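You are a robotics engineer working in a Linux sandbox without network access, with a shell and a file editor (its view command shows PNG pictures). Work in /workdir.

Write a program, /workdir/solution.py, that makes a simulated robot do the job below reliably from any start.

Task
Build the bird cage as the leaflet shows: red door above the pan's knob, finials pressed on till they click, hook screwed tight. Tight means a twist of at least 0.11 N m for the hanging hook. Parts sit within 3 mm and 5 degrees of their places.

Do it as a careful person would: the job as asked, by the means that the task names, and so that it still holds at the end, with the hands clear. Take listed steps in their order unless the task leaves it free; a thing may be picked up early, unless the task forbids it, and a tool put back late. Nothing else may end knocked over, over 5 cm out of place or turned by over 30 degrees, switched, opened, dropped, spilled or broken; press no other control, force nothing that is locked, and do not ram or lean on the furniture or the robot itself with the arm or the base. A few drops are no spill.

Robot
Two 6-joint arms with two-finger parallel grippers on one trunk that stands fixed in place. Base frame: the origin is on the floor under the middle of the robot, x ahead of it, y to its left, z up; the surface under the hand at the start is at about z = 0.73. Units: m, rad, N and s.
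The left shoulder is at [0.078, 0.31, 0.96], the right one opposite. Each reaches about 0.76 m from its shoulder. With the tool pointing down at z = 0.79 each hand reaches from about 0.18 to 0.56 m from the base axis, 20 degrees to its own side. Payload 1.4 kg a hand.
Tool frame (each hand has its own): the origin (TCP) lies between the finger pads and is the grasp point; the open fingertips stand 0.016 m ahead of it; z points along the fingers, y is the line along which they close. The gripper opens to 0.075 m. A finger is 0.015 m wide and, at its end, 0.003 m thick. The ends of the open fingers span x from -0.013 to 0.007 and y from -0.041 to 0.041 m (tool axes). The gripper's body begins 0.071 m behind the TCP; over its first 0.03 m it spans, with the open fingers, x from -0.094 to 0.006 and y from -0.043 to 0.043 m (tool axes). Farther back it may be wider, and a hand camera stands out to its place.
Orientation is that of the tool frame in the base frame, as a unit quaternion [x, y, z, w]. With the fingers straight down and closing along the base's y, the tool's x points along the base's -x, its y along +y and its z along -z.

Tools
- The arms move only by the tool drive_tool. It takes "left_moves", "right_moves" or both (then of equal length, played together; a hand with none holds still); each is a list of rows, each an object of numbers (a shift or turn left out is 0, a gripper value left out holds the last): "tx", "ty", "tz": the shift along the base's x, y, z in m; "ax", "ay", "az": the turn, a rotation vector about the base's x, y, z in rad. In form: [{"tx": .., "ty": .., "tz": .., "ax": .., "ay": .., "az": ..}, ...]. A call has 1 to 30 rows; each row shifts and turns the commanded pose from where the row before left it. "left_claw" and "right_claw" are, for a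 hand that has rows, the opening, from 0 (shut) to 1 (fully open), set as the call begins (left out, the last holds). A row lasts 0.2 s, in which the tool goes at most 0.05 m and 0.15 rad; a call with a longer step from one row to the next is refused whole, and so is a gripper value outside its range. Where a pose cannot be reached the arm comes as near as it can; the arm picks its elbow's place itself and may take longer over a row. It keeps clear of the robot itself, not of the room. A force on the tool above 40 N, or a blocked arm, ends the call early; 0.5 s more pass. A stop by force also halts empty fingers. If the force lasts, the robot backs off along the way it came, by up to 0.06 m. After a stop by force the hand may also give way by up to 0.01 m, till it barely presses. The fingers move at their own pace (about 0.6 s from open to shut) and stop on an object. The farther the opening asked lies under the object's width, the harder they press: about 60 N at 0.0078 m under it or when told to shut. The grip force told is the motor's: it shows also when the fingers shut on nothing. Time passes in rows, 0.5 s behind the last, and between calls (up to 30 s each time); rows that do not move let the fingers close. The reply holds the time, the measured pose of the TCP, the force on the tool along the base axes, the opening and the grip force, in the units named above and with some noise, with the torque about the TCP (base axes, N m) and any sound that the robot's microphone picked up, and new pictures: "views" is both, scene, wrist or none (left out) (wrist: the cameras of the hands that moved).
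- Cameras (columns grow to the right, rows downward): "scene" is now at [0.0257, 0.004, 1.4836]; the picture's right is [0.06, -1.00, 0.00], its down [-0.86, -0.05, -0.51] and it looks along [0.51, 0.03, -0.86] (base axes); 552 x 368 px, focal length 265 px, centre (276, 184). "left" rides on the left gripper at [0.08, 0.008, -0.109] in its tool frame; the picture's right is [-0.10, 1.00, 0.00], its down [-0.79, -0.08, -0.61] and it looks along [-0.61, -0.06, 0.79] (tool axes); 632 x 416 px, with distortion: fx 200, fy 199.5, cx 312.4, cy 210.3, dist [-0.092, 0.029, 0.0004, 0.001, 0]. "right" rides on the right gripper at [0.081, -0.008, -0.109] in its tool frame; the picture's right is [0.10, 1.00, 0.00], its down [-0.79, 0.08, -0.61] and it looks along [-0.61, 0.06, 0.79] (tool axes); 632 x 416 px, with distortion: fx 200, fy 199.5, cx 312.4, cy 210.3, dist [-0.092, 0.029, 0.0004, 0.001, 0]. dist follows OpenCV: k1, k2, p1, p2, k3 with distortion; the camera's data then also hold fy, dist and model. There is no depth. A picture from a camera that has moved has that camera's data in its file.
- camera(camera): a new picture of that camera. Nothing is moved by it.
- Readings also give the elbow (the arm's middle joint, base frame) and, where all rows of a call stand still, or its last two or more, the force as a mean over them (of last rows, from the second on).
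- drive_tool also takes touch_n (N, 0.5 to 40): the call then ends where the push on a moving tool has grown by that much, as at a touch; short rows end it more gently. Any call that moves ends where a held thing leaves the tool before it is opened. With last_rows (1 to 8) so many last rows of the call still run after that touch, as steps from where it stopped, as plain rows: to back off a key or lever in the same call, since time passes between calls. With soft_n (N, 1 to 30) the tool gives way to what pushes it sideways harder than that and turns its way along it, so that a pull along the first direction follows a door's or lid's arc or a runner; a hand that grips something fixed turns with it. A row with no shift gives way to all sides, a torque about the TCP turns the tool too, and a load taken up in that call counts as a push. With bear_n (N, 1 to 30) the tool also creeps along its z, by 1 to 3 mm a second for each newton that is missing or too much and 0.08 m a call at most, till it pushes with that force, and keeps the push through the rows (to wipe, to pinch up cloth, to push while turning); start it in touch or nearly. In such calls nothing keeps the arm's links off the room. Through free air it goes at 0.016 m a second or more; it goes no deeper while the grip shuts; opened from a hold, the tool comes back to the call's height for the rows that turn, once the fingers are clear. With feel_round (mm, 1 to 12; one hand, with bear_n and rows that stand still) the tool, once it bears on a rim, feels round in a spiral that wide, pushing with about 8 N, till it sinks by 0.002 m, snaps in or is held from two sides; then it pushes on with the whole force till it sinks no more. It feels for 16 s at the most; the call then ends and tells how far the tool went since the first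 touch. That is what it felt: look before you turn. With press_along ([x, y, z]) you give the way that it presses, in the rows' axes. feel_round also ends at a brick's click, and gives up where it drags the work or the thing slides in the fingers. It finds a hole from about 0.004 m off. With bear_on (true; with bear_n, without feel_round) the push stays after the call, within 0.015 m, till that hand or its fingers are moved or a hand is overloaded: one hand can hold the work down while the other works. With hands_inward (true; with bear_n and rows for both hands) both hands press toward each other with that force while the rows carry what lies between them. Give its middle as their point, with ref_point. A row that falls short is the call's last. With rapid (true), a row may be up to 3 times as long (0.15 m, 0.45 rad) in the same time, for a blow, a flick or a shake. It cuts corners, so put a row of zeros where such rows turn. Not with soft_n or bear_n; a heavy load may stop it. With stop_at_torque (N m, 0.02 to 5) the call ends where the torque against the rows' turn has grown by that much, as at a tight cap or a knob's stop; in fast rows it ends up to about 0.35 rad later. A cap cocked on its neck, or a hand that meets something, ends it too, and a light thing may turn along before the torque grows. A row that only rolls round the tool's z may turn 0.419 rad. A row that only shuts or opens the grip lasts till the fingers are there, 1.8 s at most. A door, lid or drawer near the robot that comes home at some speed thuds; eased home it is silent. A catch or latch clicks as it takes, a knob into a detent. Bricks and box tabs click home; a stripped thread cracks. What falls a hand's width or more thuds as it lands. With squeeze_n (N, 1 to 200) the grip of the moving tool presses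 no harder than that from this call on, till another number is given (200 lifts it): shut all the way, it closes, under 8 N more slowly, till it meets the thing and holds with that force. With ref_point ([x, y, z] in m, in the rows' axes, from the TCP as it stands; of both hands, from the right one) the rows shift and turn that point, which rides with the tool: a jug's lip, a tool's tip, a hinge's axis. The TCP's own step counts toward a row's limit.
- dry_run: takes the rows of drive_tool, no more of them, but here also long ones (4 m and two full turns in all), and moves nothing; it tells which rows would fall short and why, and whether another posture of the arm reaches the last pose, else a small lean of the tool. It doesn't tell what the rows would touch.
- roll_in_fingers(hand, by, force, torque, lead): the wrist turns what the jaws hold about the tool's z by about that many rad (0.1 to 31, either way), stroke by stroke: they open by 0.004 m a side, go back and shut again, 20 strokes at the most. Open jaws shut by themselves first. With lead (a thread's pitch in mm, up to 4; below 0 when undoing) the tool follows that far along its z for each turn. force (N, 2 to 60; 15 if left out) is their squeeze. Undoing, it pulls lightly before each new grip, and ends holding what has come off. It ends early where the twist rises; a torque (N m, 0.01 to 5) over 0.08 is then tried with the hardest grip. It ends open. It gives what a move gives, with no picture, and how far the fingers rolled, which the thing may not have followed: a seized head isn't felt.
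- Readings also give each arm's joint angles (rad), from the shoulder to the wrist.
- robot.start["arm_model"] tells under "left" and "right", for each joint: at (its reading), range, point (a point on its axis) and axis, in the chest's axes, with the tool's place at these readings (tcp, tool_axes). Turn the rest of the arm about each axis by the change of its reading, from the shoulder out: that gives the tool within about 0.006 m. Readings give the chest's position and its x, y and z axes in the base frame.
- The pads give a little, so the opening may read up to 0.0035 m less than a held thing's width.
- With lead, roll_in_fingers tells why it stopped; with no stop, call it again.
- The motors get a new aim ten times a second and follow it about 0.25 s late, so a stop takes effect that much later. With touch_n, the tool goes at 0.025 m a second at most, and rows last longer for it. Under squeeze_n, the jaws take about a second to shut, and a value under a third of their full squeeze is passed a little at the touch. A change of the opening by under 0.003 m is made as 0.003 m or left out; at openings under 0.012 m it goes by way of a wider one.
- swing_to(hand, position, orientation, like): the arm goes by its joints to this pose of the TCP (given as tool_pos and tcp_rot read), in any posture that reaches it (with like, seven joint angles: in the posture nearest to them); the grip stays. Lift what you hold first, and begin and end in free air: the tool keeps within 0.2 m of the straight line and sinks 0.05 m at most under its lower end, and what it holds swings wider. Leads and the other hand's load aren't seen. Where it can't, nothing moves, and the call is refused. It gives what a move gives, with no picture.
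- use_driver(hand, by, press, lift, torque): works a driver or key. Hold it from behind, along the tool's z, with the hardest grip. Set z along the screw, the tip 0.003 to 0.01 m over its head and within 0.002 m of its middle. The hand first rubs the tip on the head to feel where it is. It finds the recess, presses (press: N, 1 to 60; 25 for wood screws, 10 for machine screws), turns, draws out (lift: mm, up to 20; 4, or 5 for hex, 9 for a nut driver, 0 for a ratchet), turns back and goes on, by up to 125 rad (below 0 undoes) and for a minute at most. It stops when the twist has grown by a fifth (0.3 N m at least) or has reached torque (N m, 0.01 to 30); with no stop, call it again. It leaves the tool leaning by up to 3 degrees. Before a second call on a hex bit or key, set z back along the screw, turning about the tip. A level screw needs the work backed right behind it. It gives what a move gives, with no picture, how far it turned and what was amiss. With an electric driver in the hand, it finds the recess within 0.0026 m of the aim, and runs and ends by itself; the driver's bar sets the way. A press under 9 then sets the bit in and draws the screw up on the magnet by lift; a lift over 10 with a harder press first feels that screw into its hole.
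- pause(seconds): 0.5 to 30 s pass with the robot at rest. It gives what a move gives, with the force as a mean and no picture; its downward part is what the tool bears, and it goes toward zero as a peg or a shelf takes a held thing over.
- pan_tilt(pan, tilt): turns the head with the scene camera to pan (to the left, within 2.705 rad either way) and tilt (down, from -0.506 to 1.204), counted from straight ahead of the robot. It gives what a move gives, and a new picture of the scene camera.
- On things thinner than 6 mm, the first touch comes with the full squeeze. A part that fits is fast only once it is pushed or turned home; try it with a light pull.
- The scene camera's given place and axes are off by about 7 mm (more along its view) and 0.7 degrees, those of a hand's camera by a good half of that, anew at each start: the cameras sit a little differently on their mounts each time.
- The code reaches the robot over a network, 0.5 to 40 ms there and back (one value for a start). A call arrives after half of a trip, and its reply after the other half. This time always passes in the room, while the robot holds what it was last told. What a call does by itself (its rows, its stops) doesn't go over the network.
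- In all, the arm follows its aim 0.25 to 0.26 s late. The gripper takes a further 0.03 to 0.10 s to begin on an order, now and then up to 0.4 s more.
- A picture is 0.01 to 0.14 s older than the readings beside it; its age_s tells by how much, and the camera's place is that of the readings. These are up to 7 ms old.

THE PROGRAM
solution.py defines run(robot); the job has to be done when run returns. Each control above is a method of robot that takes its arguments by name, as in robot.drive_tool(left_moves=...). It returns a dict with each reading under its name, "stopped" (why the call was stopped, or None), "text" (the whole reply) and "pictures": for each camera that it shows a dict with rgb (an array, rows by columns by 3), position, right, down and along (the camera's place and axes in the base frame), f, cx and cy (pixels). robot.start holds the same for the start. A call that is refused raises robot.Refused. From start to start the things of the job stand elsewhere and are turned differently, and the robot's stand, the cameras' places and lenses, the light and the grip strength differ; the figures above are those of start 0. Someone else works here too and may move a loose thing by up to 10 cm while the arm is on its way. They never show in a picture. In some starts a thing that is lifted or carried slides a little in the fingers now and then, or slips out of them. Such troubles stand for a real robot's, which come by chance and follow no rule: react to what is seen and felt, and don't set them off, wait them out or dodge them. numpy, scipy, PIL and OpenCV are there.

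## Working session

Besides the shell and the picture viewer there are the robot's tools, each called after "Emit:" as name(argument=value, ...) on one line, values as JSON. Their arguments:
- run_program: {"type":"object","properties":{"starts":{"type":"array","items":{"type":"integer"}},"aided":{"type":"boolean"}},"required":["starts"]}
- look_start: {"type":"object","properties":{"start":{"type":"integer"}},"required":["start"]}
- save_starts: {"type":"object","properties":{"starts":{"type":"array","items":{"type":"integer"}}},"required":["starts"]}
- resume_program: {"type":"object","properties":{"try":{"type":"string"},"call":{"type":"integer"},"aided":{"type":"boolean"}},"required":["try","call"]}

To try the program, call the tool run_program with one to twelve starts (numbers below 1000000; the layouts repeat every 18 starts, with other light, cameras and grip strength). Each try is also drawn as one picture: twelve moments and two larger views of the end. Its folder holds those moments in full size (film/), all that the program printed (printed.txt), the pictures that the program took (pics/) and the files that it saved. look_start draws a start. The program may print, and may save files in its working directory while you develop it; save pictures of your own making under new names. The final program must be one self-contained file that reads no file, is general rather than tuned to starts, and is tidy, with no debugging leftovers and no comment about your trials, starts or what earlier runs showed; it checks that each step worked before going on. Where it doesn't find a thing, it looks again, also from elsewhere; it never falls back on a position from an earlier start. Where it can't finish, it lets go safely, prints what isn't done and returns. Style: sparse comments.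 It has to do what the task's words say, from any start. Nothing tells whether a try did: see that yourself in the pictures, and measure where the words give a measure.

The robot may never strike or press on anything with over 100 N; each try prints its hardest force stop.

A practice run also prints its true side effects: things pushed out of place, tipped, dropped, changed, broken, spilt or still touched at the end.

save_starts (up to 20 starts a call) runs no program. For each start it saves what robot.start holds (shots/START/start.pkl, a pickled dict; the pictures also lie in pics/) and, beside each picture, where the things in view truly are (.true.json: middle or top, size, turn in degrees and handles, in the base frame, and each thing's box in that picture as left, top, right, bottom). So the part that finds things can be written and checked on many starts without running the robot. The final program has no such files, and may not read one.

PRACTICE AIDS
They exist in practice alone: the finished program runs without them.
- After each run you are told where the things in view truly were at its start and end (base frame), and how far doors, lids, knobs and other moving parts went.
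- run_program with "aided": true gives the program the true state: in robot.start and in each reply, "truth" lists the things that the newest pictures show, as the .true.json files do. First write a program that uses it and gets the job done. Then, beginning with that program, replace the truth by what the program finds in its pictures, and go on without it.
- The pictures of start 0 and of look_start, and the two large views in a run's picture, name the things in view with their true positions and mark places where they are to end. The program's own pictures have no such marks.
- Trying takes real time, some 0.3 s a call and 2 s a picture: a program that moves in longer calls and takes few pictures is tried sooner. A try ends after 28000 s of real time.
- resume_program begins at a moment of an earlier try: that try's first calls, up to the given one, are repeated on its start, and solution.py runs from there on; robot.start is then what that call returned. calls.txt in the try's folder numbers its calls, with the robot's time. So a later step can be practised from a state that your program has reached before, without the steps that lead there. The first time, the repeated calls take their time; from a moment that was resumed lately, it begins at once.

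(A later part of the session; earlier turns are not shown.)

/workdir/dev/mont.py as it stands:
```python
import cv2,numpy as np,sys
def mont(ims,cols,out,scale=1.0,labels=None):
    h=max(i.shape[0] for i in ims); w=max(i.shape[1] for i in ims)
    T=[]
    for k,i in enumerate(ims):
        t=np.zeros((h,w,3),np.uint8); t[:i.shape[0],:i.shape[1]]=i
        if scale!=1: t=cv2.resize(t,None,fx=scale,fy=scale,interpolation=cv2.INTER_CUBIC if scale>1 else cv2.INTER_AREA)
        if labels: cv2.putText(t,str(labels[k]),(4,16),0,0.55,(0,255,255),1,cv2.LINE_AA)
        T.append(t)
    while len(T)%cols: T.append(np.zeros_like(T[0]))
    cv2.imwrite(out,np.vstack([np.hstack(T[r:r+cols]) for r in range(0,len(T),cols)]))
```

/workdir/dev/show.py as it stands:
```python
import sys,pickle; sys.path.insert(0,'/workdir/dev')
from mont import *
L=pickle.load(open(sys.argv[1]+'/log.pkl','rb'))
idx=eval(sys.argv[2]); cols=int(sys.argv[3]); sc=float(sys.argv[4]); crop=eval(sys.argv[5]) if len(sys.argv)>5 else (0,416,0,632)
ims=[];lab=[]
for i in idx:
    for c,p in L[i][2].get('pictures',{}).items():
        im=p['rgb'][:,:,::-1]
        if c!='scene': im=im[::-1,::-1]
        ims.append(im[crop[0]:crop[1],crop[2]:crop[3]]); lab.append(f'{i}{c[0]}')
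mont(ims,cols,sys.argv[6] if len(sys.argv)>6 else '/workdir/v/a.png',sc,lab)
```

View /workdir/v/a.png

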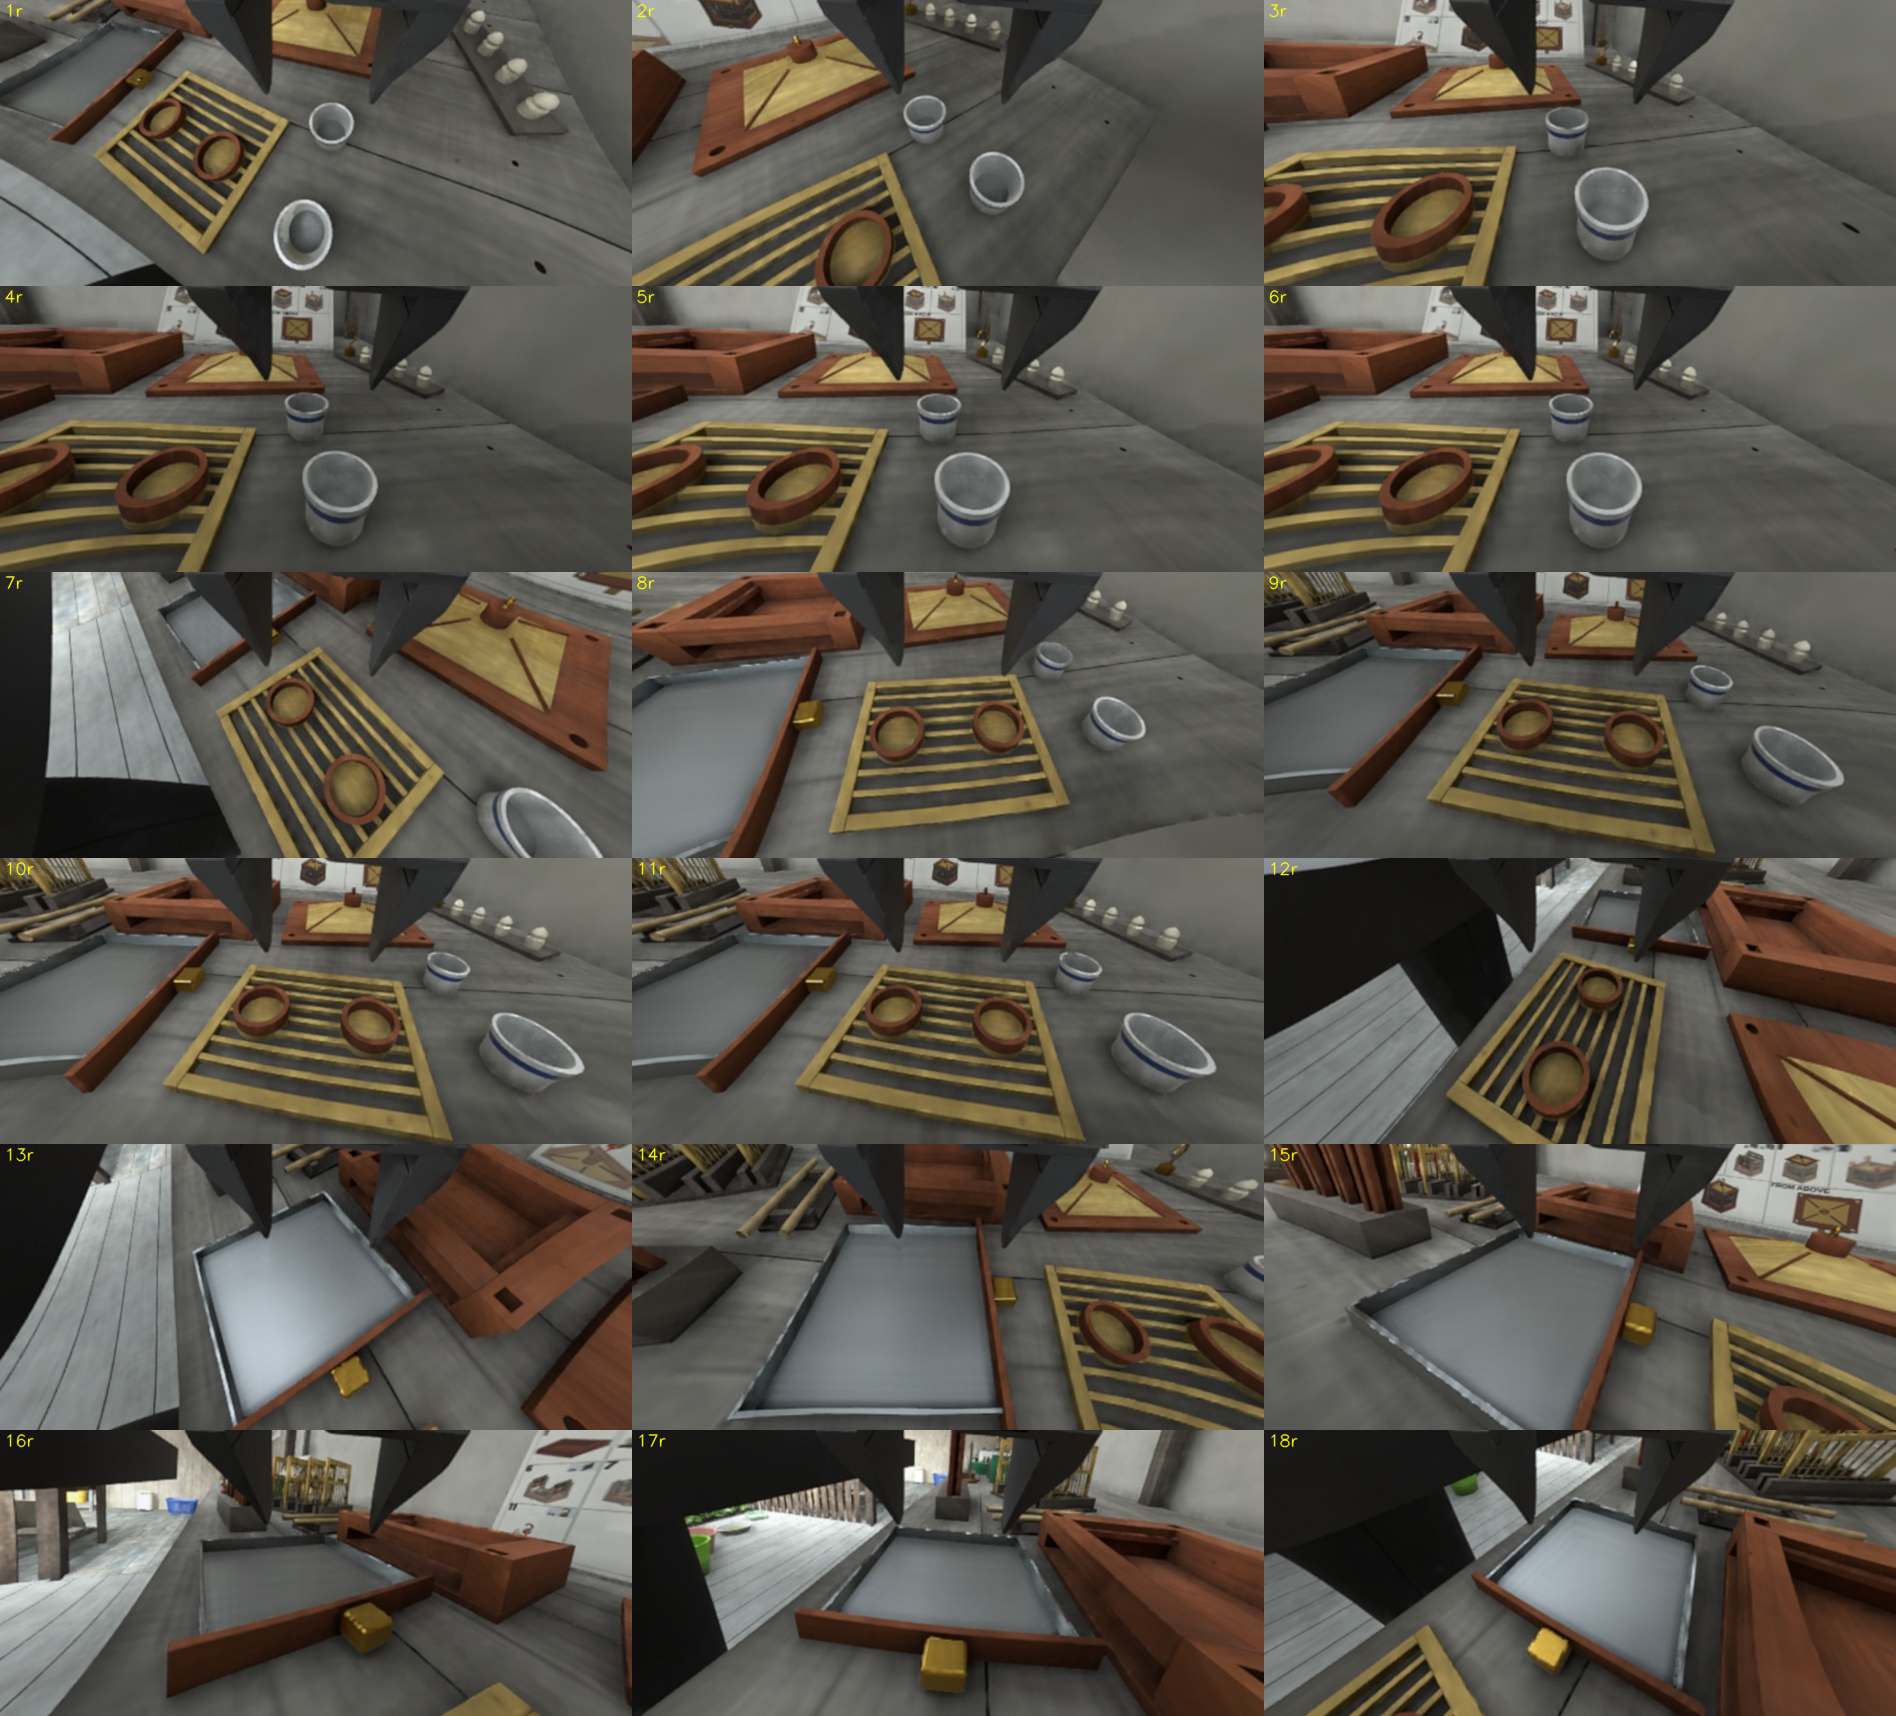

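View /workdir/v/b.png

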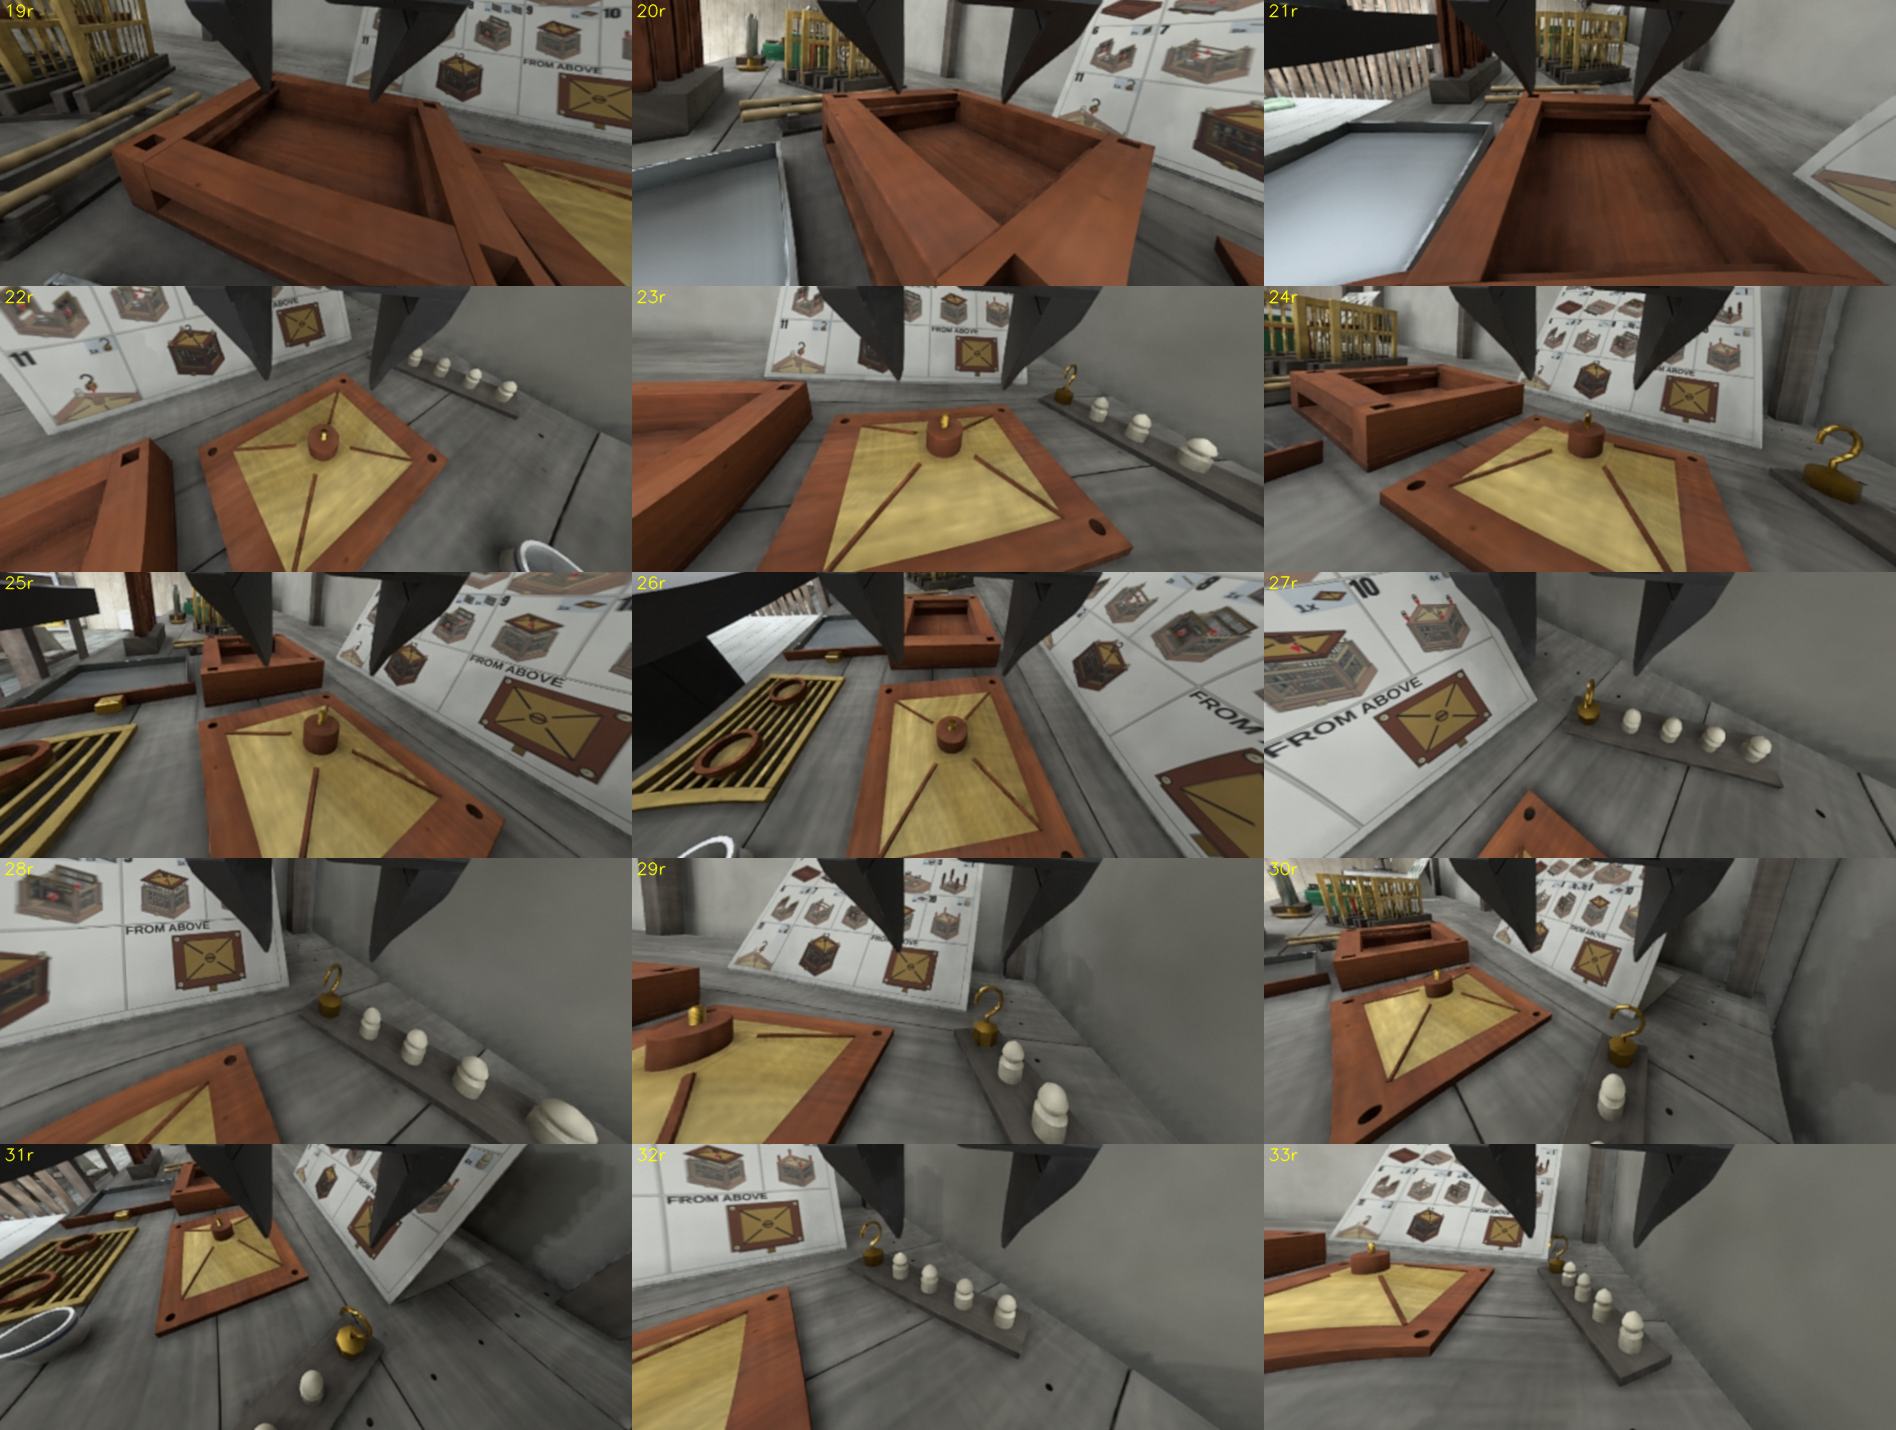

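```bash
cd /workdir; python3 dev/show.py runs/004_start1 "range(35,57)" 3 1.0 "(110,416,0,632)" v/a.png;python3 dev/show.py runs/004_start1 "range(57,75)" 3 1.0 "(130,416,0,632)" v/b.png; python3 -c "
import pickle
L=pickle.load(open('runs/004_start1/log.pkl','rb'))
import re
for i,(n,k,o) in enumerate(L):
    for l in o['text'].split('\n'):
        if not re.match(r'(time_s|left_|right_|chest|head|(left|right) joints)',l): print(i,l)
"
```

```text
4 right hand out of reach, approached as far as the arm can: row 2 (row 2: the arm would meet the robot's body; short by 0.004 m and 0.105 rad)
5 right hand out of reach, approached as far as the arm can: row 1 (row 1: the arm would meet the robot's body; short by 0.003 m and 0.122 rad)
6 right hand out of reach, approached as far as the arm can: row 1 (row 1: the arm would meet the robot's body; short by 0.003 m and 0.122 rad)
9 right hand out of reach, approached as far as the arm can: row 4 (row 4: the arm would meet the robot's body; short by 0.003 m and 0.105 rad)
10 right hand out of reach, approached as far as the arm can: row 1 (row 1: the arm would meet the robot's body; short by 0.003 m and 0.105 rad)
11 right hand out of reach, approached as far as the arm can: row 1 (row 1: the arm would meet the robot's body; short by 0.002 m and 0.122 rad)
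43 left hand out of reach, approached as far as the arm can: row 7 (row 7: the arm would meet the robot's body; short by 0.014 m and 0.122 rad)
44 left hand out of reach, approached as far as the arm can: row 1 (row 1: the arm would meet the robot's body; short by 0.022 m and 0.087 rad)
```

View /workdir/v/a.png

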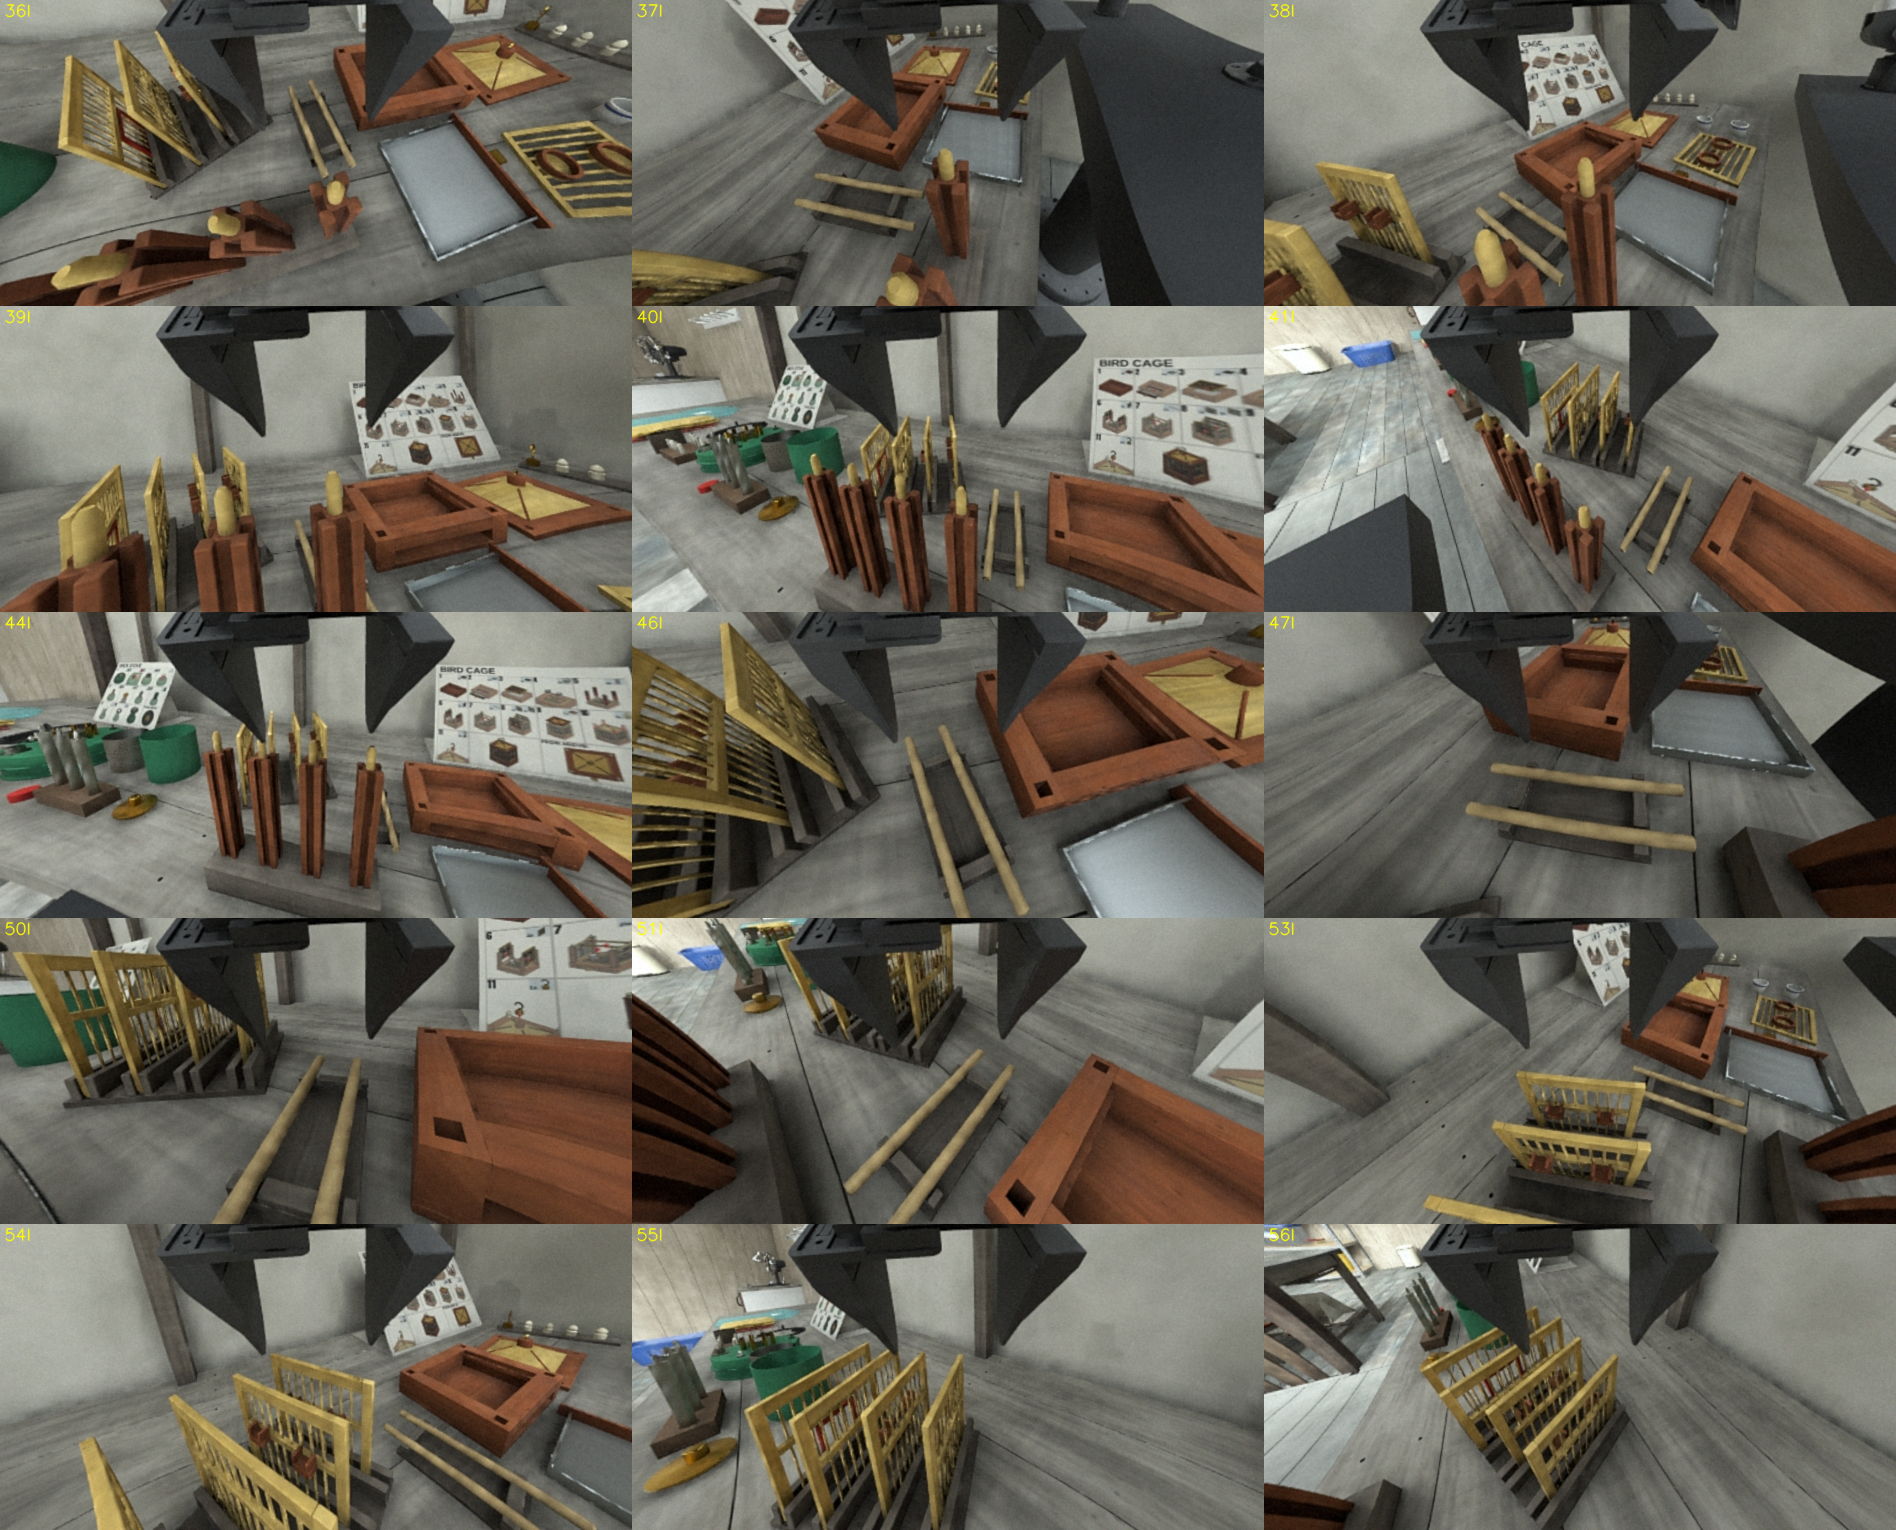

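View /workdir/v/b.png

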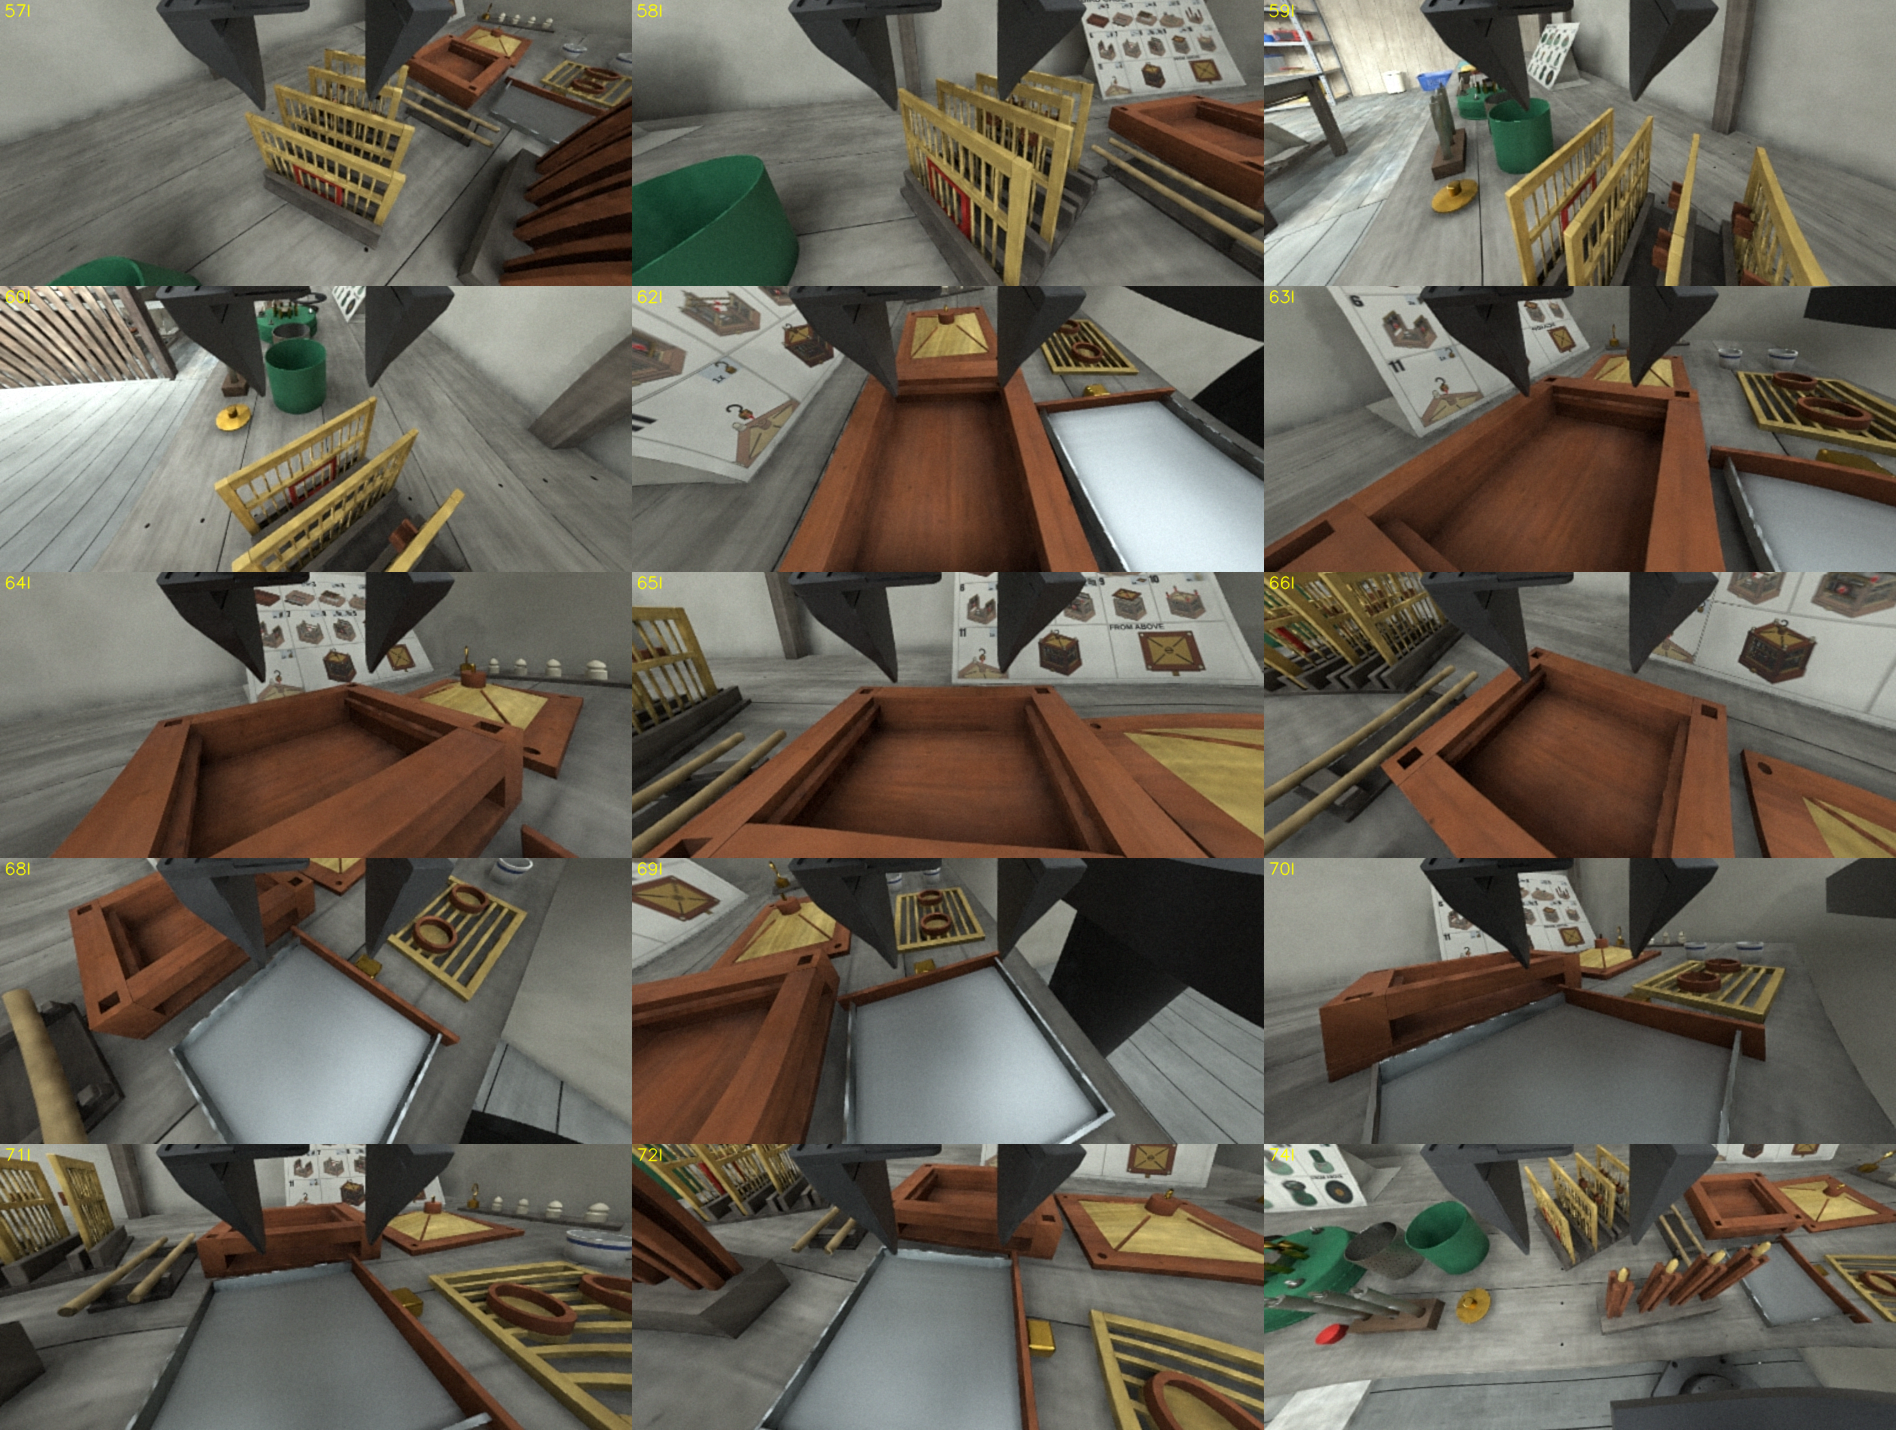

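```bash
cd /workdir; cat > dev/crops.py <<'EOF'
import sys,pickle; sys.path.insert(0,'/workdir/dev')
from mont import *
# args: run, [(call,cx,cy)], half-size, scale, cols   (upright picture coordinates)
L=pickle.load(open(sys.argv[1]+'/log.pkl','rb'))
hs=int(sys.argv[3]); ims=[];lab=[]
for e in eval(sys.argv[2]):
    i,x,y=e[:3]; P=L[i][2]['pictures']; c=e[3] if len(e)>3 else list(P)[0]
    im=P[c]['rgb'][:,:,::-1]
    if c!='scene': im=im[::-1,::-1]
    im=cv2.copyMakeBorder(im,hs,hs,hs,hs,0)[y:y+2*hs,x:x+2*hs]
    ims.append((255*(im/255.)**0.75).astype(np.uint8)); lab.append(str(e))
mont(ims,int(sys.argv[5]),sys.argv[6] if len(sys.argv)>6 else '/workdir/v/a.png',float(sys.argv[4]),lab)
EOF
python3 dev/crops.py runs/004_start1 "[(36,335,315),(36,240,340),(38,230,370),(38,320,310),(39,225,340),(39,90,350),(38,100,325),(53,320,310),(53,300,350),(54,285,335),(59,420,350),(58,330,330)]" 55 4.2 4;  python3 dev/crops.py runs/004_start1 "[(29,400,360),(29,360,295),(30,360,320),(24,570,310),(31,350,325),(24,320,280),(29,70,305),(17,310,370),(4,340,340),(4,165,330),(50,450,330),(51,380,380)]" 45 5 4 v/b.png
```

```text
(no output)
```

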